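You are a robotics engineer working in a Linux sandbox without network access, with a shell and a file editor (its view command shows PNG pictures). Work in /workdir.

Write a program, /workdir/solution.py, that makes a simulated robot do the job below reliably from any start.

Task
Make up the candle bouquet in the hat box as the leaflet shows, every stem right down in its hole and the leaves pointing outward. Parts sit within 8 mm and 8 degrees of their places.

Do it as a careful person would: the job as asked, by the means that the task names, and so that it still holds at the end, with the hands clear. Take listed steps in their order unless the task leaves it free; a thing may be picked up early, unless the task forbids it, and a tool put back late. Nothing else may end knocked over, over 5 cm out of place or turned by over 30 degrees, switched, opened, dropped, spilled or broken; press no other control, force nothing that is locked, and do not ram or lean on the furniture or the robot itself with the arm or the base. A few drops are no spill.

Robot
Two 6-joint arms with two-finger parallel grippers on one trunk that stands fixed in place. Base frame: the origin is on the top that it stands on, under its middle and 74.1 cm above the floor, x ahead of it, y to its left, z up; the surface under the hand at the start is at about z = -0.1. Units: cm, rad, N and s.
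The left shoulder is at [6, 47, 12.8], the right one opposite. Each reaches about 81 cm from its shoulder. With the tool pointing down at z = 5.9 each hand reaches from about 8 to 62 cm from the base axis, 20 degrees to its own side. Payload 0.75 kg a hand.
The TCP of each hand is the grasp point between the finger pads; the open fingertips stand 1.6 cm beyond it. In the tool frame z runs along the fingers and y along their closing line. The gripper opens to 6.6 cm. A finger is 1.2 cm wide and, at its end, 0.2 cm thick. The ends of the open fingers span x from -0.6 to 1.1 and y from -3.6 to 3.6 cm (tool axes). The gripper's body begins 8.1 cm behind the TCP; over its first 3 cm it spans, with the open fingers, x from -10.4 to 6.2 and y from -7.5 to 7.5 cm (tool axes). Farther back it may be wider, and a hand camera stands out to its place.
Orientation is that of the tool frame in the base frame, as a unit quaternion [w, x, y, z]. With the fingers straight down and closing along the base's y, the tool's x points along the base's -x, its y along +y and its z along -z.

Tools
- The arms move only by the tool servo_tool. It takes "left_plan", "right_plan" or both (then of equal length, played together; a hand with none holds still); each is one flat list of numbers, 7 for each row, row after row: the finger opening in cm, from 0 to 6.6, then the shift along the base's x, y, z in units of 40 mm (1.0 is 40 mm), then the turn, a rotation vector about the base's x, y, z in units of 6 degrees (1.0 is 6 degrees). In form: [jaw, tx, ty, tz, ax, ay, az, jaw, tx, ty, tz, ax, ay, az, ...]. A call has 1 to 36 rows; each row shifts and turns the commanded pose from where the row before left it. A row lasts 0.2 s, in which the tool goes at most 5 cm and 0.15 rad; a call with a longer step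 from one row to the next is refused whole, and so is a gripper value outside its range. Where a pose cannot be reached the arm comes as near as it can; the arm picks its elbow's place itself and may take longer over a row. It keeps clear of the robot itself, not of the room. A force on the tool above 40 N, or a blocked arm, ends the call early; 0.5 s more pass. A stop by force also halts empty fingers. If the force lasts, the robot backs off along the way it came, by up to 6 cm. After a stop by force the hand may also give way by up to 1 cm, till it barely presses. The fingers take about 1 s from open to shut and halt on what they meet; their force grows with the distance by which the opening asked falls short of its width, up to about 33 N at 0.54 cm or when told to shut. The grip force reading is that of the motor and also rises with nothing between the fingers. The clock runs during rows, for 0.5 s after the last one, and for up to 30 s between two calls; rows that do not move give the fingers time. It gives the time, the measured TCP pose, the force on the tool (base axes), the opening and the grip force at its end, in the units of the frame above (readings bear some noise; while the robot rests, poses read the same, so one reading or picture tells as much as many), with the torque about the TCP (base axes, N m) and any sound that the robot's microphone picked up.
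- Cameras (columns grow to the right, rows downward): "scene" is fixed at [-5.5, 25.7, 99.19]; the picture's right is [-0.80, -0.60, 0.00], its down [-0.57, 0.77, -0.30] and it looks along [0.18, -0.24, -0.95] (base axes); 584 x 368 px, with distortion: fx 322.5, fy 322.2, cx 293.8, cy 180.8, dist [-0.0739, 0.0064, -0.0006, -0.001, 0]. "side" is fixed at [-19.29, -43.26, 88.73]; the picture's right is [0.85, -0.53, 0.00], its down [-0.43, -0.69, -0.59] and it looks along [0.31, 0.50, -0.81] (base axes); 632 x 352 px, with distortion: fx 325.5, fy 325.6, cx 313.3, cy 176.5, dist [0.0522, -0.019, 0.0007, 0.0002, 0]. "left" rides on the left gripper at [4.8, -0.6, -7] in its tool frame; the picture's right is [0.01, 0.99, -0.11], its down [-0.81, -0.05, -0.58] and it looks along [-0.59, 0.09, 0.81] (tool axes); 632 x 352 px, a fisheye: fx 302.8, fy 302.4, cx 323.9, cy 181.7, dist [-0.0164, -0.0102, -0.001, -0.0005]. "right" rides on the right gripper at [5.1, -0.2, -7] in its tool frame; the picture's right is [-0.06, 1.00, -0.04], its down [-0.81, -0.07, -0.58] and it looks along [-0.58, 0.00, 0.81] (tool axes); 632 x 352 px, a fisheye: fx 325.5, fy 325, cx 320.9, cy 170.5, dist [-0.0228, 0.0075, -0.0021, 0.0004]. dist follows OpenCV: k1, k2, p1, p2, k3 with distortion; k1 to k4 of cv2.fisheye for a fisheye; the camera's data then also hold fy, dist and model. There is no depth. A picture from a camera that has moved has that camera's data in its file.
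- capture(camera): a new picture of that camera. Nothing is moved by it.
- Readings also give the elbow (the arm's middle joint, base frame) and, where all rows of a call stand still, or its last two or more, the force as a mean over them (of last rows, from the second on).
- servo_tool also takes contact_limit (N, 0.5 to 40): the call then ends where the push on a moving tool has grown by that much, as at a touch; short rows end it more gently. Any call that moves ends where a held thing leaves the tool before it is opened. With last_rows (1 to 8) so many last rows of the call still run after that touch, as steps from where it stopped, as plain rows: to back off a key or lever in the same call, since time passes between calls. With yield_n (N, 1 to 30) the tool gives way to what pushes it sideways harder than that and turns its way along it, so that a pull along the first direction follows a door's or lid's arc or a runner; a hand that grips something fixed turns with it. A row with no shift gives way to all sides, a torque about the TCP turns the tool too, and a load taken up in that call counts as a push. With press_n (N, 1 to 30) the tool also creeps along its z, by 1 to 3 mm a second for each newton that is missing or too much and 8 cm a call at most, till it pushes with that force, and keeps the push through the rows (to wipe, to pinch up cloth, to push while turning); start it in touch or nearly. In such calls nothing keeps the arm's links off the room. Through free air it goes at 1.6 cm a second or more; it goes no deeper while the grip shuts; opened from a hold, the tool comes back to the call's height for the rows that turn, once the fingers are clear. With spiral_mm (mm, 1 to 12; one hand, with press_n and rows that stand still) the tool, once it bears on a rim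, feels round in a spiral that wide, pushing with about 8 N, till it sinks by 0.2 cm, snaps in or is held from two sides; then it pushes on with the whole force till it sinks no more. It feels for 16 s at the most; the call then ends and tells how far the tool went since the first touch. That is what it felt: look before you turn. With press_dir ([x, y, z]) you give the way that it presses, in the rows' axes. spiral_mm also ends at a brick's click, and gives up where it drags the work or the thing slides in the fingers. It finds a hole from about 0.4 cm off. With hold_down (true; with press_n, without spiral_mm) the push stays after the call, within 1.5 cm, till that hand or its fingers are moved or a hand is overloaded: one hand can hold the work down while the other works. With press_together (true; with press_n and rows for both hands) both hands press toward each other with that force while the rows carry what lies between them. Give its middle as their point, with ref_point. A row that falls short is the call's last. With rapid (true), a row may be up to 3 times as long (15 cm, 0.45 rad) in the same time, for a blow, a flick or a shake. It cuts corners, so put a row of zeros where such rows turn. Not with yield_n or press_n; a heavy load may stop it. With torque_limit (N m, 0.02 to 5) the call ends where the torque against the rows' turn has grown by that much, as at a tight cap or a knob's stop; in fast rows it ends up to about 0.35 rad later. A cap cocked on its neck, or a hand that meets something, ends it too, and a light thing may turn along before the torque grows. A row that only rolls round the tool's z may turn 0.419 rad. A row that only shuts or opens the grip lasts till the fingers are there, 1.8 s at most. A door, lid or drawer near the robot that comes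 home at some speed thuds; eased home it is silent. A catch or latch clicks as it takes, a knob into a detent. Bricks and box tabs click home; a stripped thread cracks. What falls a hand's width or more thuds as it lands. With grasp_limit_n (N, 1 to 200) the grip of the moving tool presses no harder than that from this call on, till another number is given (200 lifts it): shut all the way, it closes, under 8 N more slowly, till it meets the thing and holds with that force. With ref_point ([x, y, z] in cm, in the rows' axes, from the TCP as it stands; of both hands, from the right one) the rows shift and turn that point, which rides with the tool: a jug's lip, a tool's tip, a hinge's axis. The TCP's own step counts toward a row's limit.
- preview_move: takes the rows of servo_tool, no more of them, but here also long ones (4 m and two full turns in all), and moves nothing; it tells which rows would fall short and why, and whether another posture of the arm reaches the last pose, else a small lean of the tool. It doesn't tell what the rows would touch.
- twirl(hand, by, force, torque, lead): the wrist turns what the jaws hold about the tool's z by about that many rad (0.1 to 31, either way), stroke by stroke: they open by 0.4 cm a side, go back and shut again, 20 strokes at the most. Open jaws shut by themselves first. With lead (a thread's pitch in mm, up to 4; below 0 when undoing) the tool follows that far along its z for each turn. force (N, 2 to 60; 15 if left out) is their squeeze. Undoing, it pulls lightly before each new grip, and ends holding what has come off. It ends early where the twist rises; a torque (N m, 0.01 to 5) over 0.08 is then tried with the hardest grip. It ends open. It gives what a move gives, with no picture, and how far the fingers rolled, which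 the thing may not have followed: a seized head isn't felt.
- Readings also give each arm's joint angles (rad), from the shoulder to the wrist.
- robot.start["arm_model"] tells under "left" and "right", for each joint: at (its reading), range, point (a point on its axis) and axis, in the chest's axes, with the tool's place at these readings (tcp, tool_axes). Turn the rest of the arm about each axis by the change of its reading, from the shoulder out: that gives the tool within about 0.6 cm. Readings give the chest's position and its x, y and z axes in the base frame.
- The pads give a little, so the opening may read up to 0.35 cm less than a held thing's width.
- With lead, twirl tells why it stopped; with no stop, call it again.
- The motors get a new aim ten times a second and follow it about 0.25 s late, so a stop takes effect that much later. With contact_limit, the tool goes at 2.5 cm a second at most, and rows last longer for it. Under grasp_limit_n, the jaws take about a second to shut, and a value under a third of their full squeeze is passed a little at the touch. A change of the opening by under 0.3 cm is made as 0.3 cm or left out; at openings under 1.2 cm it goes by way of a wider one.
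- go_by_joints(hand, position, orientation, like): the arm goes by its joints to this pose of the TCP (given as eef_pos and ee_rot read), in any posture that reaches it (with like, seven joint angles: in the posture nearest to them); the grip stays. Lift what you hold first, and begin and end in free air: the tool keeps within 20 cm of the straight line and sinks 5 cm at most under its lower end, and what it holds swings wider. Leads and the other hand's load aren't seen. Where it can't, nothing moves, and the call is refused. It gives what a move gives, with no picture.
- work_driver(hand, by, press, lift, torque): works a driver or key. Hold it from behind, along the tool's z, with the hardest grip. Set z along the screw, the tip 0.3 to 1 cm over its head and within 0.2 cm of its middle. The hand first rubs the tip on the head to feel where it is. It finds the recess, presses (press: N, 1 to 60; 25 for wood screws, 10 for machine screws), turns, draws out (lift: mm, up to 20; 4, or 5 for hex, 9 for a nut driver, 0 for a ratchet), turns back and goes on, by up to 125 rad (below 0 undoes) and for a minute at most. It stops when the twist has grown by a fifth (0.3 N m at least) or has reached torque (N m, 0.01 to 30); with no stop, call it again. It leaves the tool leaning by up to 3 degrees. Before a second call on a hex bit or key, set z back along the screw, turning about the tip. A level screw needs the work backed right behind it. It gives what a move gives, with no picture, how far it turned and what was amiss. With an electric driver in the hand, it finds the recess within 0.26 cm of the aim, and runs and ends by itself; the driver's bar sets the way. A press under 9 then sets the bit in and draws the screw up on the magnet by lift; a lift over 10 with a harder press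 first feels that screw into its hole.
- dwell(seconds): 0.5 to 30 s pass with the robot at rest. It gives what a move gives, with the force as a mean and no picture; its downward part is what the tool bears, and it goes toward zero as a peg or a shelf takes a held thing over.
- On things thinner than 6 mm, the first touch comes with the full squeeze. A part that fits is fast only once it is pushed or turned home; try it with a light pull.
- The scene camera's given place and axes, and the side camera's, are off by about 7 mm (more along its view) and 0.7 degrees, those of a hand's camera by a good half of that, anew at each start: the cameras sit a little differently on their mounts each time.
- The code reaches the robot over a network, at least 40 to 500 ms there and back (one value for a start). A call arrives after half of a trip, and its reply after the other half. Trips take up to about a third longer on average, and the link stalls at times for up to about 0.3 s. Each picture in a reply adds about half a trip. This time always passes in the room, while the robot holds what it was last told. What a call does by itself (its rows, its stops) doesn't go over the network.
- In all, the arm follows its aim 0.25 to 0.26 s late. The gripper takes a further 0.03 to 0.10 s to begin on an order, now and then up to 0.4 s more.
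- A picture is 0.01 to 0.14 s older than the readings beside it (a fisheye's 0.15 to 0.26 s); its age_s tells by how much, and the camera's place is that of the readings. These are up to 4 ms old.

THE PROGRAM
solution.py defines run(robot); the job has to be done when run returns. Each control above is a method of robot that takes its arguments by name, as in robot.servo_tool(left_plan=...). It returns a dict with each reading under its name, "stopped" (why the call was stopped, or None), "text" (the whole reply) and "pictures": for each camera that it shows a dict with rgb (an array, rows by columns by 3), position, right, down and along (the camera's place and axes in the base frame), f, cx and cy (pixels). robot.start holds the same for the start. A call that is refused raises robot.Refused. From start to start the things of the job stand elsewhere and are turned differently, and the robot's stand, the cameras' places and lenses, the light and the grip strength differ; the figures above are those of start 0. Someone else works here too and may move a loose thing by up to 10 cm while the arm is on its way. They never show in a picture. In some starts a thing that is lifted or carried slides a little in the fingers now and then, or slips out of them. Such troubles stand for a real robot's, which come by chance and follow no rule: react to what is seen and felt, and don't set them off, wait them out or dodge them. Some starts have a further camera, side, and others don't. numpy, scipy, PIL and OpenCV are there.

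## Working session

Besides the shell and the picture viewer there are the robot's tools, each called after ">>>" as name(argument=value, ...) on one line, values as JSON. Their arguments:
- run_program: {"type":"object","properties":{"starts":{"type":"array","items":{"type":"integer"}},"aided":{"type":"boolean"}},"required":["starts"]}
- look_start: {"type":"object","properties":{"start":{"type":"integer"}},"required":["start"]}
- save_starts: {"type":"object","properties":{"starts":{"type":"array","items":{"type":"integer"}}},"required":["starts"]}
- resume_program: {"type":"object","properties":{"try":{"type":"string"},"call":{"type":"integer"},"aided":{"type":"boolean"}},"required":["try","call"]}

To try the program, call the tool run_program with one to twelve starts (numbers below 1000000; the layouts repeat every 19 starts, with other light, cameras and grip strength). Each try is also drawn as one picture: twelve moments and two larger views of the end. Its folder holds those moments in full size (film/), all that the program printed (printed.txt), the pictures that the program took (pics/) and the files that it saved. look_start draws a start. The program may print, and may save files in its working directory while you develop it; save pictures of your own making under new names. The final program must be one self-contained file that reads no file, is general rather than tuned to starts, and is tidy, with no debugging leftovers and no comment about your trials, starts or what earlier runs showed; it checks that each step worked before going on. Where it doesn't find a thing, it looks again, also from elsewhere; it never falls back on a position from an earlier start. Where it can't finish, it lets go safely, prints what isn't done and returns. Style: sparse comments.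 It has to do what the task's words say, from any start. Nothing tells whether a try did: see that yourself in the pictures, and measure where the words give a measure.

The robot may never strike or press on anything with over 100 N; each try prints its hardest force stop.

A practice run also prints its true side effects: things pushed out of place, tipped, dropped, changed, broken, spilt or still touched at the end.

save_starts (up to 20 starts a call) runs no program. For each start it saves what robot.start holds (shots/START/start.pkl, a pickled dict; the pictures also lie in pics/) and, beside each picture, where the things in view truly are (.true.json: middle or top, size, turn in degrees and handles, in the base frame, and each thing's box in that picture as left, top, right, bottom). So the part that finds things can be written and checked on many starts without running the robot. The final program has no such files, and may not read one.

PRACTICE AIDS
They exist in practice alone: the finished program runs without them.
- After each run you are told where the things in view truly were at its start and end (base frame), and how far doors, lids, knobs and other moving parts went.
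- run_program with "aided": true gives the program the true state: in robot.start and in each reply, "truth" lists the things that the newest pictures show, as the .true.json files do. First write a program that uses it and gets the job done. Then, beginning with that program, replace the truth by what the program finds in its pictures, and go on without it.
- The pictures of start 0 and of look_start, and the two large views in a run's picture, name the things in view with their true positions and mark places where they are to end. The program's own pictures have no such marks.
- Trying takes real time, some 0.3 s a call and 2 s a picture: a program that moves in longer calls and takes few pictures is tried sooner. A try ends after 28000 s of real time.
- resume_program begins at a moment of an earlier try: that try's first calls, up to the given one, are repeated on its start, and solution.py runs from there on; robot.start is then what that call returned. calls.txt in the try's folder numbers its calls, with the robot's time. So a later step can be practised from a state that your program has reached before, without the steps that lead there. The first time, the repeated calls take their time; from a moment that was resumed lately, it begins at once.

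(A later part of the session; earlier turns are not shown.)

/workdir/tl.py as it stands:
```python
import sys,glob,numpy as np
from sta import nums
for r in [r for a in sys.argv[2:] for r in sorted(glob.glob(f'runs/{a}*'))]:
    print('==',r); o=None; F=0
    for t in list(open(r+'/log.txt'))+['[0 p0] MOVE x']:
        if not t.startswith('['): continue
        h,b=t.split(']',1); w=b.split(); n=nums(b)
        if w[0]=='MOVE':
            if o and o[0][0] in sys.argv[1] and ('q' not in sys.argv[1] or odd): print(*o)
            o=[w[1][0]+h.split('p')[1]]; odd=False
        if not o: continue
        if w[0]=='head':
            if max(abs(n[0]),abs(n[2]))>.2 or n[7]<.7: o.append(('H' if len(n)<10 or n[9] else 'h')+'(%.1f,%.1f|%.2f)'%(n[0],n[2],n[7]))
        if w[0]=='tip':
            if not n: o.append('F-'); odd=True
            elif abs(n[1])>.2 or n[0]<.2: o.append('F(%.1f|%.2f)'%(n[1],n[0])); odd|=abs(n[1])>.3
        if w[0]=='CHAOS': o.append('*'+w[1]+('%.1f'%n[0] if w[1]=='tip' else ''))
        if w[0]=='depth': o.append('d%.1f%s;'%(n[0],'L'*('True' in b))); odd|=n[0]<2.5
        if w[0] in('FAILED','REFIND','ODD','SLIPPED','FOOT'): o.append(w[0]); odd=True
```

>>> run_program(starts=[1009,2005,2006,2007,2008,2009,2011,2013,1997,1998,1999,2003])

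```text
start 1009: the program ran to its end; ended at 990 s after 559 calls; force stops 0; side effects: none; picture: runs/024_start1009/film.png
truly, at the start (base frame, cm): hat box middle [20.5, 3.2, 3.0], turned -60.0 degrees; wax leaf middle [1.2, 26.4, 4.7], turned -177.0 degrees; wax leaf middle [1.7, 18.4, 4.7], turned -177.0 degrees; wax leaf middle [8.2, 26.8, 4.7], turned -177.0 degrees; wax leaf middle [2.9, -22.7, 4.7], turned -171.0 degrees; wax leaf middle [4.1, -30.6, 4.7], turned -171.0 degrees; stem rosebud middle [10.9, 19.0, 5.6], turned 93.0 degrees; stem rosebud middle [17.3, 27.4, 5.6], turned -160.0 degrees; stem rosebud middle [11.8, -21.2, 5.6], turned -155.0 degrees; stem rosebud middle [13.0, -29.2, 5.6], turned -102.0 degrees; stem rosebud middle [18.8, -20.4, 5.6], turned -49.0 degrees; stem rose middle [17.9, 19.5, 6.7], turned 93.0 degrees; stem rose middle [24.3, 27.9, 6.7], turned 146.0 degrees; stem rose middle [24.6, 19.9, 6.7], turned -161.0 degrees; stem rose middle [19.9, -28.2, 6.7], turned -102.0 degrees; stem rose middle [27.0, -27.0, 6.7], turned -18.0 degrees
truly, at the end (base frame, cm): hat box middle [20.4, 3.1, 3.0], turned -60.0 degrees; wax leaf middle [29.3, 8.3, 6.9], turned 32.0 degrees; wax leaf middle [16.1, -6.4, 6.9], turned -116.0 degrees; wax leaf middle [10.0, 4.1, 6.9], turned 175.0 degrees; wax leaf middle [28.1, -3.9, 6.9], turned -44.0 degrees; wax leaf middle [18.3, 13.2, 6.9], turned 100.0 degrees; stem rosebud middle [23.8, 10.5, 7.8], turned 51.0 degrees; stem rosebud middle [14.3, 8.5, 7.8], turned -70.0 degrees; stem rosebud middle [28.3, 2.2, 7.8], turned -64.0 degrees; stem rosebud middle [22.1, -4.8, 7.8], turned 155.0 degrees; stem rosebud middle [13.3, -1.1, 7.8], turned -87.0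 degrees; stem rose middle [15.2, 3.7, 8.9], turned 160.0 degrees; stem rose middle [25.0, 5.8, 8.9], turned 39.0 degrees; stem rose middle [19.2, 8.3, 8.9], turned 163.0 degrees; stem rose middle [24.2, -0.3, 8.9], turned -78.0 degrees; stem rose middle [18.3, -1.5, 8.9], turned 10.0 degrees
Every stem is in its hole.

start 2005: the program ran to its end; ended at 822 s after 553 calls; force stops 0; side effects: none; picture: runs/024_start2005/film.png
truly, at the start (base frame, cm): hat box middle [18.5, -4.5, 3.0], turned -80.0 degrees; wax leaf middle [1.6, 25.3, 4.6], turned -175.0 degrees; wax leaf middle [2.3, 17.3, 4.6], turned -175.0 degrees; wax leaf middle [8.6, 25.9, 4.6], turned -175.0 degrees; wax leaf middle [3.2, -24.1, 4.6], turned -175.0 degrees; wax leaf middle [3.9, -32.0, 4.6], turned -175.0 degrees; stem rosebud middle [11.5, 18.2, 5.6], turned 95.0 degrees; stem rosebud middle [17.7, 26.8, 5.6], turned 120.0 degrees; stem rosebud middle [12.2, -23.2, 5.6], turned -159.0 degrees; stem rosebud middle [12.8, -31.3, 5.6], turned -93.0 degrees; stem rosebud middle [19.3, -22.6, 5.6], turned -81.0 degrees; stem rose middle [18.4, 18.7, 6.7], turned 95.0 degrees; stem rose middle [24.7, 27.3, 6.7], turned 117.0 degrees; stem rose middle [25.2, 19.3, 6.7], turned -159.0 degrees; stem rose middle [19.8, -30.7, 6.7], turned -112.0 degrees; stem rose middle [26.8, -30.2, 6.7], turned -53.0 degrees
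truly, at the end (base frame, cm): hat box middle [18.5, -4.6, 3.0], turned -80.0 degrees; wax leaf middle [9.1, -0.1, 6.8], turned 155.0 degrees; wax leaf middle [28.7, -2.9, 6.9], turned 8.0 degrees; wax leaf middle [19.9, 5.7, 6.8], turned 84.0 degrees; wax leaf middle [11.2, -12.0, 6.8], turned -135.0 degrees; wax leaf middle [23.2, -13.9, 6.8], turned -65.0 degrees; stem rosebud middle [14.6, 2.5, 7.8], turned 103.0 degrees; stem rosebud middle [24.0, 1.2, 7.8], turned -2.0 degrees; stem rosebud middle [10.4, -5.9, 7.8], turned 160.0 degrees; stem rosebud middle [17.2, -12.7, 7.8], turned 73.0 degrees; stem rosebud middle [25.6, -8.1, 7.8], turned 9.0 degrees; stem rose middle [13.7, -2.3, 8.9], turned 138.0 degrees; stem rose middle [23.5, -3.9, 8.9], turned 17.0 degrees; stem rose middle [19.4, 0.6, 8.9], turned 143.0 degrees; stem rose middle [14.7, -8.4, 8.9], turned 124.0 degrees; stem rose middle [20.8, -9.2, 8.9], turned 30.0 degrees
Every stem is in its hole.

start 2006: the program ran to its end; ended at 983 s after 598 calls; force stops 0; side effects: none; picture: runs/024_start2006/film.png
truly, at the start (base frame, cm): hat box middle [20.1, 0.0, 3.3], turned -74.0 degrees; wax leaf middle [-0.4, 28.8, 4.9], turned -176.0 degrees; wax leaf middle [0.1, 20.9, 4.9], turned -176.0 degrees; wax leaf middle [6.6, 29.3, 4.9], turned -176.0 degrees; wax leaf middle [2.0, -23.5, 4.9], turned -170.0 degrees; wax leaf middle [3.4, -31.4, 4.9], turned -170.0 degrees; stem rosebud middle [9.3, 21.5, 5.9], turned 82.0 degrees; stem rosebud middle [15.6, 29.7, 5.9], turned 175.0 degrees; stem rosebud middle [10.9, -21.9, 5.9], turned -176.0 degrees; stem rosebud middle [12.2, -29.7, 5.9], turned -65.0 degrees; stem rosebud middle [17.8, -20.9, 5.9], turned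 -55.0 degrees; stem rose middle [16.3, 21.9, 7.0], turned 78.0 degrees; stem rose middle [22.7, 30.4, 7.0], turned 147.0 degrees; stem rose middle [23.0, 22.4, 7.0], turned -140.0 degrees; stem rose middle [19.1, -28.5, 7.0], turned -75.0 degrees; stem rose middle [26.0, -27.6, 7.0], turned -52.0 degrees
truly, at the end (base frame, cm): hat box middle [19.9, 0.1, 3.3], turned -74.0 degrees; wax leaf middle [25.7, -8.6, 7.1], turned -57.0 degrees; wax leaf middle [13.5, -8.1, 7.1], turned -128.0 degrees; wax leaf middle [29.9, 2.9, 7.1], turned 17.0 degrees; wax leaf middle [10.1, 3.5, 7.1], turned 165.0 degrees; wax leaf middle [20.3, 10.5, 7.1], turned 90.0 degrees; stem rosebud middle [15.5, 6.7, 8.1], turned 112.0 degrees; stem rosebud middle [25.0, 6.4, 8.1], turned -28.0 degrees; stem rosebud middle [12.2, -2.1, 8.1], turned 98.0 degrees; stem rosebud middle [19.5, -8.1, 8.1], turned 163.0 degrees; stem rosebud middle [27.6, -2.8, 8.1], turned 34.0 degrees; stem rose middle [20.2, 5.1, 9.2], turned 27.0 degrees; stem rose middle [24.8, 1.4, 9.2], turned -35.0 degrees; stem rose middle [14.9, 2.0, 9.2], turned -103.0 degrees; stem rose middle [22.9, -4.4, 9.2], turned 99.0 degrees; stem rose middle [16.6, -4.1, 9.2], turned -41.0 degrees
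Every stem is in its hole.

start 2007: the program ran to its end; ended at 1037 s after 580 calls; force stops 0; side effects: none; picture: runs/024_start2007/film.png
truly, at the start (base frame, cm): hat box middle [17.1, 4.5, 2.6], turned -82.0 degrees; wax leaf middle [-4.4, 29.2, 4.3], turned -175.0 degrees; wax leaf middle [-3.7, 21.2, 4.3], turned -175.0 degrees; wax leaf middle [2.6, 29.8, 4.3], turned -175.0 degrees; wax leaf middle [-1.5, -22.4, 4.3], turned -177.0 degrees; wax leaf middle [-1.2, -30.4, 4.3], turned -178.0 degrees; stem rosebud middle [5.6, 22.1, 5.2], turned 83.0 degrees; stem rosebud middle [11.7, 30.7, 5.2], turned 148.0 degrees; stem rosebud middle [7.5, -22.0, 5.2], turned -146.0 degrees; stem rosebud middle [7.7, -30.1, 5.2], turned -135.0 degrees; stem rosebud middle [14.7, -21.9, 5.2], turned -28.0 degrees; stem rose middle [12.5, 22.7, 6.3], turned 113.0 degrees; stem rose middle [18.7, 31.4, 6.3], turned 148.0 degrees; stem rose middle [19.3, 23.3, 6.3], turned -159.0 degrees; stem rose middle [14.7, -30.0, 6.3], turned -109.0 degrees; stem rose middle [21.8, -29.9, 6.3], turned -54.0 degrees
truly, at the end (base frame, cm): hat box middle [17.2, 4.5, 2.6], turned -82.0 degrees; wax leaf middle [21.6, -4.9, 6.5], turned -65.0 degrees; wax leaf middle [8.0, 9.4, 6.5], turned 152.0 degrees; wax leaf middle [18.9, 14.7, 6.5], turned 82.0 degrees; wax leaf middle [9.6, -2.7, 6.5], turned -137.0 degrees; wax leaf middle [27.4, 5.9, 6.5], turned 8.0 degrees; stem rosebud middle [22.9, 10.0, 7.4], turned 32.0 degrees; stem rosebud middle [13.7, 11.6, 7.4], turned 5.0 degrees; stem rosebud middle [9.2, 3.4, 7.4], turned 130.0 degrees; stem rosebud middle [24.4, 0.5, 7.4], turned 136.0 degrees; stem rosebud middle [15.6, -3.5, 7.4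], turned -26.0 degrees; stem rose middle [18.1, 9.4, 8.5], turned 52.0 degrees; stem rose middle [12.6, 6.9, 8.5], turned -36.0 degrees; stem rose middle [22.3, 5.0, 8.5], turned 83.0 degrees; stem rose middle [19.3, -0.1, 8.5], turned 96.0 degrees; stem rose middle [13.5, 1.0, 8.5], turned 3.0 degrees
Every stem is in its hole.

start 2008: the program ran to its end; ended at 1179 s after 630 calls; force stops 0; side effects: none; picture: runs/024_start2008/film.png
truly, at the start (base frame, cm): hat box middle [18.0, -0.4, 2.9], turned -83.0 degrees; wax leaf middle [1.9, 27.7, 4.6], turned -177.0 degrees; wax leaf middle [2.4, 19.7, 4.6], turned -177.0 degrees; wax leaf middle [8.9, 28.1, 4.6], turned -177.0 degrees; wax leaf middle [4.2, -20.5, 4.6], turned 177.0 degrees; wax leaf middle [3.8, -28.5, 4.6], turned 177.0 degrees; stem rosebud middle [11.6, 20.3, 5.5], turned 93.0 degrees; stem rosebud middle [17.9, 28.5, 5.5], turned 179.0 degrees; stem rosebud middle [13.3, -20.8, 5.5], turned 167.0 degrees; stem rosebud middle [12.8, -29.0, 5.5], turned -114.0 degrees; stem rosebud middle [20.2, -21.4, 5.5], turned -57.0 degrees; stem rose middle [18.6, 20.7, 6.6], turned 93.0 degrees; stem rose middle [25.0, 28.8, 6.6], turned 175.0 degrees; stem rose middle [25.3, 21.1, 6.6], turned -161.0 degrees; stem rose middle [19.8, -29.3, 6.6], turned -114.0 degrees; stem rose middle [26.8, -29.8, 6.6], turned -53.0 degrees
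truly, at the end (base frame, cm): hat box middle [18.0, -0.4, 2.9], turned -83.0 degrees; wax leaf middle [22.4, -9.8, 6.8], turned -63.0 degrees; wax leaf middle [28.4, 0.8, 6.8], turned 5.0 degrees; wax leaf middle [10.4, -7.4, 6.8], turned -138.0 degrees; wax leaf middle [9.0, 4.7, 6.8], turned 151.0 degrees; wax leaf middle [20.2, 9.8, 6.8], turned 76.0 degrees; stem rosebud middle [14.7, 7.0, 7.7], turned 101.0 degrees; stem rosebud middle [24.1, 5.2, 7.7], turned -2.0 degrees; stem rosebud middle [10.1, -1.2, 7.7], turned 103.0 degrees; stem rosebud middle [25.2, -4.4, 7.7], turned 101.0 degrees; stem rosebud middle [16.4, -8.4, 7.7], turned -31.0 degrees; stem rose middle [19.0, 4.7, 8.8], turned 34.0 degrees; stem rose middle [23.1, 0.2, 8.8], turned 48.0 degrees; stem rose middle [13.4, 2.2, 8.8], turned -134.0 degrees; stem rose middle [14.2, -4.0, 8.8], turned 151.0 degrees; stem rose middle [20.2, -5.3, 8.8], turned 20.0 degrees
Every stem is in its hole.

start 2009: the program ran to its end; ended at 831 s after 546 calls; force stops 0; side effects: none; picture: runs/024_start2009/film.png
truly, at the start (base frame, cm): hat box middle [18.3, -1.8, 2.6], turned -78.0 degrees; wax leaf middle [1.6, 27.5, 4.3], turned -175.0 degrees; wax leaf middle [2.3, 19.5, 4.3], turned -175.0 degrees; wax leaf middle [8.5, 28.1, 4.3], turned -175.0 degrees; wax leaf middle [5.8, -18.6, 4.3], turned 177.0 degrees; wax leaf middle [5.4, -26.6, 4.3], turned 177.0 degrees; stem rosebud middle [11.4, 20.4, 5.2], turned 70.0 degrees; stem rosebud middle [17.6, 28.8, 5.2], turned 148.0 degrees; stem rosebud middle [14.9, -19.0, 5.2], turned -167.0 degrees; stem rosebud middle [14.4, -27.1, 5.2], turned -111.0 degrees; stem rosebud middle [21.8, -19.6, 5.2], turned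 -53.0 degrees; stem rose middle [18.4, 21.0, 6.3], turned 95.0 degrees; stem rose middle [24.6, 29.6, 6.3], turned 148.0 degrees; stem rose middle [25.2, 21.6, 6.3], turned -163.0 degrees; stem rose middle [21.3, -27.4, 6.3], turned -131.0 degrees; stem rose middle [28.4, -27.9, 6.3], turned -61.0 degrees
truly, at the end (base frame, cm): hat box middle [18.3, -1.8, 2.6], turned -79.0 degrees; wax leaf middle [28.5, 0.3, 6.5], turned 14.0 degrees; wax leaf middle [8.9, 2.5, 6.5], turned 156.0 degrees; wax leaf middle [11.3, -9.5, 6.5], turned -133.0 degrees; wax leaf middle [23.5, -10.8, 6.5], turned -57.0 degrees; wax leaf middle [19.4, 8.5, 6.5], turned 86.0 degrees; stem rosebud middle [23.9, 4.2, 7.4], turned 24.0 degrees; stem rosebud middle [14.4, 5.2, 7.4], turned -127.0 degrees; stem rosebud middle [17.4, -9.8, 7.4], turned -156.0 degrees; stem rosebud middle [25.5, -5.2, 7.4], turned -118.0 degrees; stem rosebud middle [10.2, -3.4, 7.4], turned -97.0 degrees; stem rose middle [18.9, 3.2, 8.5], turned 38.0 degrees; stem rose middle [23.5, -0.7, 8.5], turned 22.0 degrees; stem rose middle [13.4, 0.3, 8.5], turned -131.0 degrees; stem rose middle [14.7, -5.8, 8.5], turned -125.0 degrees; stem rose middle [20.9, -6.5, 8.5], turned 16.0 degrees
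Every stem is in its hole.

start 2011: the program ran to its end; ended at 859 s after 547 calls; force stops 0; side effects: none; picture: runs/024_start2011/film.png
truly, at the start (base frame, cm): hat box middle [19.9, -1.0, 2.8], turned -103.0 degrees; wax leaf middle [5.6, 26.6, 4.4], turned 180.0 degrees; wax leaf middle [5.6, 18.6, 4.4], turned 180.0 degrees; wax leaf middle [12.6, 26.6, 4.4], turned 180.0 degrees; wax leaf middle [-0.8, -18.2, 4.4], turned 174.0 degrees; wax leaf middle [-1.7, -26.1, 4.4], turned 175.0 degrees; stem rosebud middle [14.8, 18.7, 5.4], turned 82.0 degrees; stem rosebud middle [21.7, 26.5, 5.4], turned 143.0 degrees; stem rosebud middle [8.2, -19.1, 5.4], turned -170.0 degrees; stem rosebud middle [7.3, -27.1, 5.4], turned -117.0 degrees; stem rosebud middle [15.1, -20.0, 5.4], turned -64.0 degrees; stem rose middle [21.6, 18.6, 6.5], turned 90.0 degrees; stem rose middle [28.8, 26.6, 6.5], turned 143.0 degrees; stem rose middle [28.6, 18.6, 6.5], turned -165.0 degrees; stem rose middle [14.2, -27.8, 6.5], turned -135.0 degrees; stem rose middle [21.2, -28.8, 6.5], turned -64.0 degrees
truly, at the end (base frame, cm): hat box middle [19.8, -1.2, 2.8], turned -104.0 degrees; wax leaf middle [25.3, 7.7, 6.6], turned 59.0 degrees; wax leaf middle [10.1, -5.0, 6.6], turned -159.0 degrees; wax leaf middle [13.0, 6.7, 6.6], turned 133.0 degrees; wax leaf middle [29.9, -3.6, 6.6], turned -13.0 degrees; wax leaf middle [20.6, -11.5, 6.6], turned -84.0 degrees; stem rosebud middle [19.3, 7.0, 7.6], turned 73.0 degrees; stem rosebud middle [27.3, 1.8, 7.6], turned 44.0 degrees; stem rosebud middle [24.9, -7.3, 7.6], turned -125.0 degrees; stem rosebud middle [15.5, -8.0, 7.6], turned -22.0 degrees; stem rosebud middle [11.8, 0.9,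 7.6], turned -148.0 degrees; stem rose middle [16.4, 2.8, 8.7], turned 85.0 degrees; stem rose middle [14.8, -3.1, 8.7], turned -149.0 degrees; stem rose middle [22.6, 3.4, 8.7], turned 119.0 degrees; stem rose middle [20.1, -6.2, 8.7], turned 100.0 degrees; stem rose middle [25.0, -2.4, 8.7], turned 2.0 degrees
Every stem is in its hole.

start 2013: the program ran to its end; ended at 813 s after 553 calls; force stops 0; side effects: none; picture: runs/024_start2013/film.png
truly, at the start (base frame, cm): hat box middle [20.4, -0.2, 2.6], turned -92.0 degrees; wax leaf middle [-1.0, 23.7, 4.3], turned -180.0 degrees; wax leaf middle [-0.9, 15.7, 4.3], turned -180.0 degrees; wax leaf middle [6.0, 23.8, 4.3], turned -180.0 degrees; wax leaf middle [-0.3, -23.2, 4.3], turned -177.0 degrees; wax leaf middle [0.0, -31.2, 4.3], turned -177.0 degrees; stem rosebud middle [8.3, 15.8, 5.2], turned 64.0 degrees; stem rosebud middle [15.2, 24.0, 5.2], turned 122.0 degrees; stem rosebud middle [8.6, -22.7, 5.2], turned -141.0 degrees; stem rosebud middle [9.0, -30.8, 5.2], turned -108.0 degrees; stem rosebud middle [15.7, -22.5, 5.2], turned -55.0 degrees; stem rose middle [22.5, -22.1, 6.3], turned 76.0 degrees; stem rose middle [22.2, 24.1, 6.3], turned 143.0 degrees; stem rose middle [22.1, 16.0, 6.3], turned -151.0 degrees; stem rose middle [16.0, -30.4, 6.3], turned -108.0 degrees; stem rose middle [23.0, -30.2, 6.3], turned -55.0 degrees
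truly, at the end (base frame, cm): hat box middle [20.3, -0.2, 2.6], turned -92.0 degrees; wax leaf middle [12.2, 6.3, 6.5], turned 140.0 degrees; wax leaf middle [11.7, -6.0, 6.5], turned -145.0 degrees; wax leaf middle [30.7, -0.5, 6.5], turned -1.0 degrees; wax leaf middle [23.1, -10.2, 6.5], turned -75.0 degrees; wax leaf middle [23.9, 9.6, 6.5], turned 69.0 degrees; stem rosebud middle [18.2, 7.6, 7.4], turned 80.0 degrees; stem rosebud middle [26.9, 4.3, 7.4], turned 20.0 degrees; stem rosebud middle [26.7, -5.3, 7.4], turned -110.0 degrees; stem rosebud middle [17.5, -7.8, 7.4], turned 93.0 degrees; stem rosebud middle [12.1, 0.1, 7.4], turned -120.0 degrees; stem rose middle [25.7, -0.4, 8.5], turned -153.0 degrees; stem rose middle [22.1, 4.9, 8.5], turned 92.0 degrees; stem rose middle [16.2, 3.2, 8.5], turned -130.0 degrees; stem rose middle [15.8, -3.1, 8.5], turned 73.0 degrees; stem rose middle [21.8, -5.3, 8.5], turned 2.0 degrees
Every stem is in its hole.

start 1997: the program ran to its end; ended at 885 s after 546 calls; force stops 0; side effects: none; picture: runs/024_start1997/film.png
truly, at the start (base frame, cm): hat box middle [20.5, 3.2, 3.0], turned -60.0 degrees; wax leaf middle [1.2, 26.4, 4.7], turned -177.0 degrees; wax leaf middle [1.7, 18.4, 4.7], turned -177.0 degrees; wax leaf middle [8.2, 26.8, 4.7], turned -177.0 degrees; wax leaf middle [2.9, -22.7, 4.7], turned -171.0 degrees; wax leaf middle [4.1, -30.6, 4.7], turned -171.0 degrees; stem rosebud middle [10.9, 19.0, 5.6], turned 93.0 degrees; stem rosebud middle [17.3, 27.4, 5.6], turned -160.0 degrees; stem rosebud middle [11.8, -21.2, 5.6], turned -155.0 degrees; stem rosebud middle [13.0, -29.2, 5.6], turned -102.0 degrees; stem rosebud middle [18.8, -20.4, 5.6],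 turned -49.0 degrees; stem rose middle [17.9, 19.5, 6.7], turned 93.0 degrees; stem rose middle [24.3, 27.9, 6.7], turned 146.0 degrees; stem rose middle [24.6, 19.9, 6.7], turned -161.0 degrees; stem rose middle [19.9, -28.2, 6.7], turned -102.0 degrees; stem rose middle [27.0, -27.0, 6.7], turned -18.0 degrees
truly, at the end (base frame, cm): hat box middle [20.4, 3.2, 3.0], turned -60.0 degrees; wax leaf middle [29.4, 8.4, 6.9], turned 30.0 degrees; wax leaf middle [16.1, -6.2, 6.9], turned -114.0 degrees; wax leaf middle [10.1, 4.4, 6.9], turned 173.0 degrees; wax leaf middle [28.0, -3.8, 6.9], turned -45.0 degrees; wax leaf middle [18.3, 13.4, 6.9], turned 103.0 degrees; stem rosebud middle [14.4, 8.8, 7.8], turned 122.0 degrees; stem rosebud middle [23.9, 10.6, 7.8], turned -141.0 degrees; stem rosebud middle [28.4, 2.3, 7.8], turned -64.0 degrees; stem rosebud middle [13.4, -0.7, 7.8], turned -10.0 degrees; stem rosebud middle [22.0, -4.8, 7.8], turned -16.0 degrees; stem rose middle [15.1, 3.8, 8.9], turned 158.0 degrees; stem rose middle [25.0, 5.7, 8.9], turned 39.0 degrees; stem rose middle [19.3, 8.5, 8.9], turned 163.0 degrees; stem rose middle [18.2, -1.6, 8.9], turned -34.0 degrees; stem rose middle [24.1, -0.2, 8.9], turned 81.0 degrees
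Every stem is in its hole.

start 1998: the program ran to its end; ended at 1241 s after 748 calls; force stops 0; side effects: none; picture: runs/024_start1998/film.png
truly, at the start (base frame, cm): hat box middle [18.5, -6.0, 3.1], turned -89.0 degrees; wax leaf middle [-2.7, 27.0, 4.7], turned -169.0 degrees; wax leaf middle [-1.2, 19.1, 4.7], turned -169.0 degrees; wax leaf middle [4.1, 28.3, 4.7], turned -169.0 degrees; wax leaf middle [-0.5, -23.3, 4.7], turned 179.0 degrees; wax leaf middle [-0.6, -31.3, 4.7], turned 179.0 degrees; stem rosebud middle [7.6, 20.9, 5.7], turned 101.0 degrees; stem rosebud middle [13.1, 30.1, 5.7], turned 154.0 degrees; stem rosebud middle [8.6, -23.6, 5.7], turned 159.0 degrees; stem rosebud middle [8.6, -31.5, 5.7], turned -112.0 degrees; stem rosebud middle [15.6, -23.7, 5.7], turned -53.0 degrees; stem rose middle [14.7, 22.3, 6.8], turned 89.0 degrees; stem rose middle [20.0, 31.5, 6.8], turned 174.0 degrees; stem rose middle [21.3, 23.6, 6.8], turned -170.0 degrees; stem rose middle [15.4, -31.6, 6.8], turned -112.0 degrees; stem rose middle [22.4, -31.8, 6.8], turned -59.0 degrees
truly, at the end (base frame, cm): hat box middle [14.7, -5.8, 3.1], turned -73.0 degrees; wax leaf middle [16.2, 3.9, 7.0], turned 48.0 degrees; wax leaf middle [4.8, -2.7, 6.9], turned 167.0 degrees; wax leaf middle [24.7, -3.1, 6.9], turned 6.0 degrees; wax leaf middle [8.4, -14.0, 6.9], turned -132.0 degrees; wax leaf middle [20.6, -14.4, 6.9], turned -58.0 degrees; stem rosebud middle [7.6, 20.9, 5.7], turned 101.0 degrees; stem rosebud middle [13.1, 30.2, 5.7], turned 156.0 degrees; stem rosebud middle [8.5, -23.7, 5.7], turned 159.0 degrees; stem rosebud middle [8.4, -31.6, 5.7], turned -111.0 degrees; stem rosebud middle [15.5, -23.7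, 5.7], turned -52.0 degrees; stem rose middle [14.3, 23.7, 4.8], turned 28.0 degrees; stem rose middle [29.8, 38.8, 1.0], turned 78.0 degrees; stem rose middle [14.8, -0.8, 9.0], turned 78.0 degrees; stem rose middle [17.8, -9.9, 9.0], turned 107.0 degrees; stem rose middle [11.8, -9.9, 9.0], turned -153.0 degrees
A red rose has fallen.
Stopped: a red rose isn't in its slot.
Not done: the bouquet lacks red rose, red rose, red rose, bud, bud, bud, bud, bud.

start 1999: the program ran to its end; ended at 844 s after 558 calls; force stops 0; side effects: none; picture: runs/024_start1999/film.png
truly, at the start (base frame, cm): hat box middle [19.5, -5.0, 2.7], turned -86.0 degrees; wax leaf middle [7.2, 26.9, 4.3], turned 171.0 degrees; wax leaf middle [6.0, 19.0, 4.3], turned 171.0 degrees; wax leaf middle [14.1, 25.9, 4.3], turned 171.0 degrees; wax leaf middle [-0.2, -24.2, 4.3], turned 175.0 degrees; wax leaf middle [-0.9, -32.2, 4.3], turned 175.0 degrees; stem rosebud middle [14.9, 17.6, 5.3], turned 81.0 degrees; stem rosebud middle [23.1, 24.4, 5.3], turned 134.0 degrees; stem rosebud middle [8.8, -25.2, 5.3], turned -119.0 degrees; stem rosebud middle [8.0, -33.0, 5.3], turned -116.0 degrees; stem rosebud middle [15.9, -25.7, 5.3], turned -34.0 degrees; stem rose middle [21.8, 16.5, 6.4], turned 81.0 degrees; stem rose middle [30.1, 23.6, 6.4], turned 134.0 degrees; stem rose middle [28.9, 15.4, 6.4], turned -172.0 degrees; stem rose middle [15.0, -33.5, 6.4], turned -90.0 degrees; stem rose middle [22.0, -34.4, 6.4], turned -44.0 degrees
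truly, at the end (base frame, cm): hat box middle [19.4, -5.0, 2.7], turned -86.0 degrees; wax leaf middle [10.6, 0.5, 6.6], turned 149.0 degrees; wax leaf middle [29.8, -4.3, 6.6], turned 2.0 degrees; wax leaf middle [22.0, 5.1, 6.6], turned 75.0 degrees; wax leaf middle [11.5, -11.7, 6.6], turned -138.0 degrees; wax leaf middle [23.3, -14.7, 6.5], turned -70.0 degrees; stem rosebud middle [16.4, 2.5, 7.5], turned 82.0 degrees; stem rosebud middle [25.5, 0.2, 7.5], turned 49.0 degrees; stem rosebud middle [11.4, -5.5, 7.5], turned -109.0 degrees; stem rosebud middle [17.4, -13.0, 7.5], turned 26.0 degrees; stem rosebud middle [26.2, -9.2, 7.5], turned -16.0 degrees; stem rose middle [24.5, -4.6, 8.6], turned 2.0 degrees; stem rose middle [20.5, 0.1, 8.6], turned 69.0 degrees; stem rose middle [15.1, -2.4, 8.6], turned -150.0 degrees; stem rose middle [15.3, -8.4, 8.6], turned 45.0 degrees; stem rose middle [21.3, -9.7, 8.6], turned -122.0 degrees
Every stem is in its hole.

start 2003: the program ran to its end; ended at 874 s after 572 calls; force stops 0; side effects: none; picture: runs/024_start2003/film.png
truly, at the start (base frame, cm): hat box middle [20.0, -1.5, 3.1], turned -115.0 degrees; wax leaf middle [2.0, 27.9, 4.7], turned -178.0 degrees; wax leaf middle [2.3, 19.9, 4.7], turned -178.0 degrees; wax leaf middle [9.0, 28.2, 4.7], turned -178.0 degrees; wax leaf middle [-0.1, -21.8, 4.7], turned 169.0 degrees; wax leaf middle [-1.6, -29.6, 4.7], turned 169.0 degrees; stem rosebud middle [11.5, 20.3, 5.7], turned 105.0 degrees; stem rosebud middle [18.1, 28.5, 5.7], turned 106.0 degrees; stem rosebud middle [8.8, -23.6, 5.7], turned 151.0 degrees; stem rosebud middle [7.4, -31.3, 5.7], turned -83.0 degrees; stem rosebud middle [15.6, -24.9, 5.7],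 turned -60.0 degrees; stem rose middle [18.5, 20.7, 6.8], turned 92.0 degrees; stem rose middle [25.1, 29.0, 6.8], turned 145.0 degrees; stem rose middle [25.3, 20.9, 6.8], turned -162.0 degrees; stem rose middle [14.0, -32.6, 6.8], turned -108.0 degrees; stem rose middle [21.0, -34.0, 6.8], turned -69.0 degrees
truly, at the end (base frame, cm): hat box middle [19.9, -1.5, 3.1], turned -116.0 degrees; wax leaf middle [18.5, -11.8, 6.9], turned -96.0 degrees; wax leaf middle [9.6, -3.1, 6.9], turned -173.0 degrees; wax leaf middle [27.1, 6.0, 6.9], turned 49.0 degrees; wax leaf middle [15.0, 7.7, 6.9], turned 121.0 degrees; wax leaf middle [29.2, -6.1, 6.9], turned -26.0 degrees; stem rosebud middle [21.2, 6.5, 7.9], turned 79.0 degrees; stem rosebud middle [27.8, -0.1, 7.9], turned -96.0 degrees; stem rosebud middle [23.7, -8.7, 7.9], turned 131.0 degrees; stem rosebud middle [14.3, -7.2, 7.9], turned 32.0 degrees; stem rosebud middle [12.5, 2.1, 7.9], turned 166.0 degrees; stem rose middle [23.7, 2.3, 9.0], turned 1.0 degrees; stem rose middle [17.4, 3.3, 9.0], turned 126.0 degrees; stem rose middle [14.7, -2.5, 9.0], turned -95.0 degrees; stem rose middle [19.2, -6.5, 9.0], turned 122.0 degrees; stem rose middle [24.4, -3.8, 9.0], turned -114.0 degrees
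Every stem is in its hole.
```

```bash
cd /workdir; python tl.py lwrbq 024; grep -v "settle\| in \|fit " runs/024_start1998/log.txt | cut -c1-140 | awk '/MOVE white/{c++} c>=1 || /CAL|MOVE|RETRY|blade/' | head -120
```

```text
== runs/024_start1009
== runs/024_start1997
== runs/024_start1998
l37 h(0.3,0.8|0.63) F(0.5|0.57) H(-0.1,0.3|1.00) F(0.6|0.54) H(-0.1,-1.1|0.98) d-1.0; d3.0;
r105 H(0.1,-0.6|0.74) d-0.9; REFIND d-0.8; REFIND H(0.3,-0.4|0.73) F(0.3|0.29) H(0.9,-0.7|0.66) d-1.0; REFIND h(-0.1,-1.4|0.34) H(-0.5,-0.5|0.43) F(0.5|0.44) h(-0.3,-1.2|0.24) d-0.1L; FAILED H(0.0,-0.3|0.81) F- F- d3.1L;
r149 h(0.1,-1.0|0.31) F(0.7|0.32) H(-0.3,-0.3|0.48) F(1.8|0.52) h(0.2,-2.0|0.28) d-0.1L; h(0.2,0.1|0.49) F(2.0|0.39) F(2.0|0.36) h(-0.4,0.1|0.60) F(0.0|0.17) F(0.0|0.05) H(-0.1,-0.2|0.79) d-0.2L; h(-0.0,-0.0|0.54) h(-0.3,-0.0|0.46) F(-0.0|0.03) h(0.0,-0.1|0.67) d-0.2L; h(-0.2,0.1|0.56) h(-0.1,-0.1|0.45) F- F(-0.0|0.02) d-0.3L; FAILED h(-0.3,0.1|0.57) d3.1L; ODD
r177 FAILED
r196 FAILED
r214 FAILED
== runs/024_start1999
== runs/024_start2003
r99 H(0.1,-0.5|0.76) F(-0.3|0.40) d3.3;
r106 h(-0.7,-0.1|0.79) F(-0.8|0.36) F(-0.8|0.32) d3.1;
== runs/024_start2005
== runs/024_start2006
w75 h(-0.4,0.2|0.89) H(0.4,-0.4|0.85) d2.3;
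b145 H(-0.6,-0.2|0.48) F(0.4|0.24) F(0.4|0.18) d3.5;
== runs/024_start2007
b139 h(-0.1,0.0|0.56) F(0.3|0.31) d3.3;
== runs/024_start2008
l65 d2.5;
b122 H(0.7,-0.2|0.54) F(-0.7|0.25) F(0.0|0.18) d-0.1; h(-0.4,0.1|0.52) F(-0.7|0.47) F(-0.7|0.47) H(0.4,-0.5|0.61) F(-0.5|0.20) F(-0.0|0.15) d-0.0; H(-0.1,0.2|0.46) F(-0.3|0.49) H(0.3,-0.6|0.58) F(-0.4|0.24) d3.5;
== runs/024_start2009
== runs/024_start2011
== runs/024_start2013
[30 p14] CAL left [17.68 -6.19  5.58  0.01] [ 9.78 25.29  3.08  0.19] [-0.   -0.01  0.21 -1.06  1.25  1.15] [-0.03 -0.06  0.02] [-0.21  0.16
[59 p29] CAL right [17.74 -5.9   5.68  0.02] [ 11.49 -27.49   3.18  -0.01] [ 0.   -0.15  0.42  0.97  0.91 -1.15] [-0.1   0.09 -0.09] [ 0.06 
[59 p29] MOVE leaf right slot 1 hole 9 cost 0.28 [  16.      1.43 -180.  ]
[84 p36]    blade -1.0 0.64 0.0
[86 p37] MOVE leaf right slot 0 hole 10 cost 10.86 [  26.     19.93 -160.  ]
[115 p44] RETRY a leaf doesn't go into its hole
[136 p48]    blade 7.0 0.8 0.1
[144 p49]    blade -1.5 0.75 0.1
[146 p50] MOVE leaf left slot 0 hole 8 cost 0.95 [  16.     -0.17 -180.  ]
[173 p57]    blade 4.0 0.78 0.0
[181 p58]    blade -2.5 0.8 0.0
[183 p59] MOVE leaf left slot 1 hole 7 cost 4.15 [ 16.    -9.17 170.  ]
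[212 p66]    blade 1.0 0.86 0.0
[214 p67] MOVE leaf left slot 3 hole 6 cost 4.33 [ 20.   -15.17 165.  ]
[244 p74]    blade -2.0 0.78 0.1
[246 p75] MOVE white rose right slot 7 hole 0 cost 0.0 [   6. -120. -105.]
[250 p76]    track 3 [3 5 7] [-0.14  0.08] 0.23
[250 p76]    there 0.3
[254 p77]    track 2 [5 7] [0.03 0.02] 0.04
[254 p77]    there 0.3
[255 p77]    width 3.82
[260 p79]    track 10 [13  3  4 12  0  2  5  1 11 15] [-0.03 -0.01] 0.09
[260 p79]    rim 0.1 0.04
[263 p80]    head [-0.04 -0.01  0.09] [-0.03 -0.01  0.09 -0.  ] 0.93 0.9 1
[263 p80]    track 7 [13  3  0  5  1 11 15] [0.03 0.  ] 0.04
[263 p80]    tip 0.33 [ 0.02 -0.03 -0.  ] [292.06  60.88]
[271 p81]    head [ 0.06  0.   -0.07] [ 0.03  0.   -0.07  0.01] 0.97 0.94 1
[271 p81]    depth 3.32 False
[274 p82]    stands 0.3
[274 p82] MOVE red rose right slot 6 hole 4 cost 0.13 [  6. -30.   0.]
[277 p83]    track 4 [3 5 6 7] [-0.06 -0.  ] 0.1
[277 p83]    there 0.29
[281 p84]    track 1 [6] [0.05 0.04] 0.06
[281 p84]    there 0.26
[283 p84]    width 3.82
[288 p86]    track 7 [13  9  3  4 12 14  5] [ 0.01 -0.02] 0.28
[288 p86]    rim 0.14 0.02
[291 p87]    head [-0.15 -0.02  0.28] [-0.12 -0.02  0.28 -0.01] 0.68 0.51 0
[291 p87]    track 6 [13  8  3  4 14  5] [0.02 0.05] 0.22
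[291 p87]    tip 0.38 [ 0.05 -0.   -0.  ] [291.33  71.  ]
[297 p88]    head [ 0.12  0.01 -0.07] [ 0.02  0.01 -0.06  0.03] 0.95 0.9 1
[297 p88]    depth 3.24 False
[300 p89]    stands 0.43
[300 p89] MOVE red rose right slot 4 hole 5 cost 3.04 [14. 90.  0.]
[303 p90]    track 7 [0 1 2 3 4 6 7] [ 0.   -0.05] 0.13
[303 p90]    there 0.39
[307 p91]    track 4 [0 2 4 6] [-0.01  0.02] 0.12
[307 p91]    there 0.36
[309 p91]    width 3.78
[315 p93]    track 6 [ 3 14  5  5  1 15] [-0.08  0.  ] 0.24
[315 p93]    rim 0.14 0.13
[318 p94]    head [ 0.33 -0.01 -0.17] [ 0.07 -0.01 -0.1   0.08] 0.58 0.52 0
[318 p94]    track 5 [14  5  1 11 15] [ 0.05 -0.01] 0.11
[318 p94]    tip 0.55 [ 0.09 -0.02 -0.02] [290.89  45.18]
[326 p95]    head [ 0.09  0.   -0.09] [ 0.02  0.   -0.07  0.02] 0.88 0.8 0
[326 p95]    depth 3.33 False
[329 p96]    stands 0.39
[329 p96] MOVE red rose left slot 6 hole 2 cost 0.13 [  6. 135.   0.]
[333 p97]    track 2 [7 6] [ 0.01 -0.04] 0.06
[333 p97]    there 0.15
[337 p98]    track 0 []  0.0
[337 p98]    there 0.13
[339 p98]    width 3.68
[344 p100]    track 5 [12  2  7  1 11] [-0.05  0.14] 0.2
[344 p100]    rim 0.1 0.13
[347 p101]    head [ 0.22 -0.01 -0.05] [ 0.01 -0.01 -0.03  0.06] 0.72 0.66 0
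[347 p101]    track 4 [ 3 12  2 11] [ 0.04 -0.08] 0.12
[347 p101]    tip 0.24 [-0.02 -0.08  0.  ] [323.59  30.3 ]
[355 p102]    head [ 0.02 -0.01 -0.02] [-0.03 -0.01 -0.01  0.01] 0.93 0.77 1
[355 p102]    depth 3.28 False
[358 p103]    stands 0.16
[363 p105] MOVE red rose left slot 4 hole 2 cost 0.12 [ 6. 90.  0.]
[365 p106]    track 4 [0 2 4 6] [-0.03  0.03] 0.14
[365 p106]    there 0.15
[369 p107]    track 4 [0 2 4 6] [ 0.01 -0.02] 0.11
[369 p107]    there 0.13
[372 p107]    width 3.78
[377 p109]    track 3 [12  7 11] [-0.01 -0.02] 0.1
[377 p109]    rim 0.0 0.02
[380 p110]    head [-0.04 -0.02 -0.09] [-0.05 -0.02 -0.09  0.  ] 0.77 0.32 1
[380 p110]    track 3 [12 11  6] [ 0.07 -0.01] 0.15
[380 p110]    tip 0.34 [ 0.08  0.34 -0.01] [331.    30.38]
[390 p111]    head [ 0.12  0.03 -0.55] [-0.05  0.03 -0.53  0.05] 0.74 -0.01 1
[390 p111]    depth -0.89 False
[391 p111] RETRY a red rose doesn't go into its hole
[394 p112]    track 3 [0 4 6] [-0.06  0.03] 0.09
[397 p113]    head [ 0.03 -0.02  0.02] [-0.   -0.02  0.03  0.01] 0.8 0.78 0
[397 p113]    track 5 [0 2 4 6] [ 0.06 -0.03] 0.15
[397 p113]    tip 0.52 [-0.01 -0.32  0.01] [326.46  29.81]
[400 p114]    track 3 []  0.0
[400 p114]    rim 1.57 0.0
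[403 p116]    spot [18.25 -6.    5.58] 0.56
[409 p119] REFIND box [17.69 -6.21  5.58  0.  ] [18.25 -6.    5.58] [16.3  -5.51  5.58  0.13]
[411 p120]    track 4 [12  2  7 11] [-0.02  0.03] 0.18
[411 p120]    rim 0.0 0.03
[414 p121]    head [ 0.07 -0.01 -0.18] [ 0.   -0.01 -0.17  0.02] 0.83 0.36 1
[414 p121]    track 2 [12 11] [ 0.02 -0.03] 0.05
[414 p121]    tip 0.34 [ 0.19  0.15 -0.03] [329.26  26.17]
[419 p122]    head [ 0.03  0.   -0.02] [ 0.    0.   -0.01  0.01] 0.95 0.93 1
[419 p122]    depth -0.77 False
[420 p122] RETRY a red rose doesn't go into its hole
[423 p123]    track 3 [0 4 6] [-0.06  0.06] 0.1
[426 p124]    head [-0.02 -0.02 -0.01] [ 0.01 -0.02 -0.01 -0.01] 0.83 0.81 0
[426 p124]    track 5 [0 2 4 6] [ 0.02 -0.02] 0.12
[426 p124]    tip 0.53 [ 0.07 -0.   -0.01] [329.37  24.64]
[429 p125]    track 3 []  0.0
[429 p125]    rim 1.6 0.0
[432 p127]    spot [16.75 -6.    5.58] 0.56
[438 p130] REFIND box [16.32 -5.51  5.58  0.13] [16.75 -6.    5.58] [14.91 -5.62  5.58  0.24]
[440 p131]    track 3 [12  7 11] [-0.1   0.06] 0.19
[440 p131]    rim 0.0 0.1
[443 p132]    head [ 0.27 -0.02 -0.38] [ 0.03 -0.02 -0.35  0.07] 0.73 0.1 1
[443 p132]    track 1 [11] [ 0.1  -0.05] 0.11
[443 p132]    tip 0.29 [ 0.35  0.1  -0.07] [331.53  15.54]
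[447 p133]    head [ 0.89  0.02 -0.71] [ 0.11  0.02 -0.51  0.23] 0.66 0.27 1
[447 p133]    depth -1.03 False
[448 p133] RETRY a red rose doesn't go into its hole
[451 p134]    track 3 [0 4 6] [-0.02 -0.01] 0.04
[454 p135]    head [ 0.19 -0.03 -0.15] [ 0.04 -0.03 -0.1   0.05] 0.85 0.76 0
[454 p135]    track 3 [0 4 6] [ 0.05 -0.03] 0.13
```

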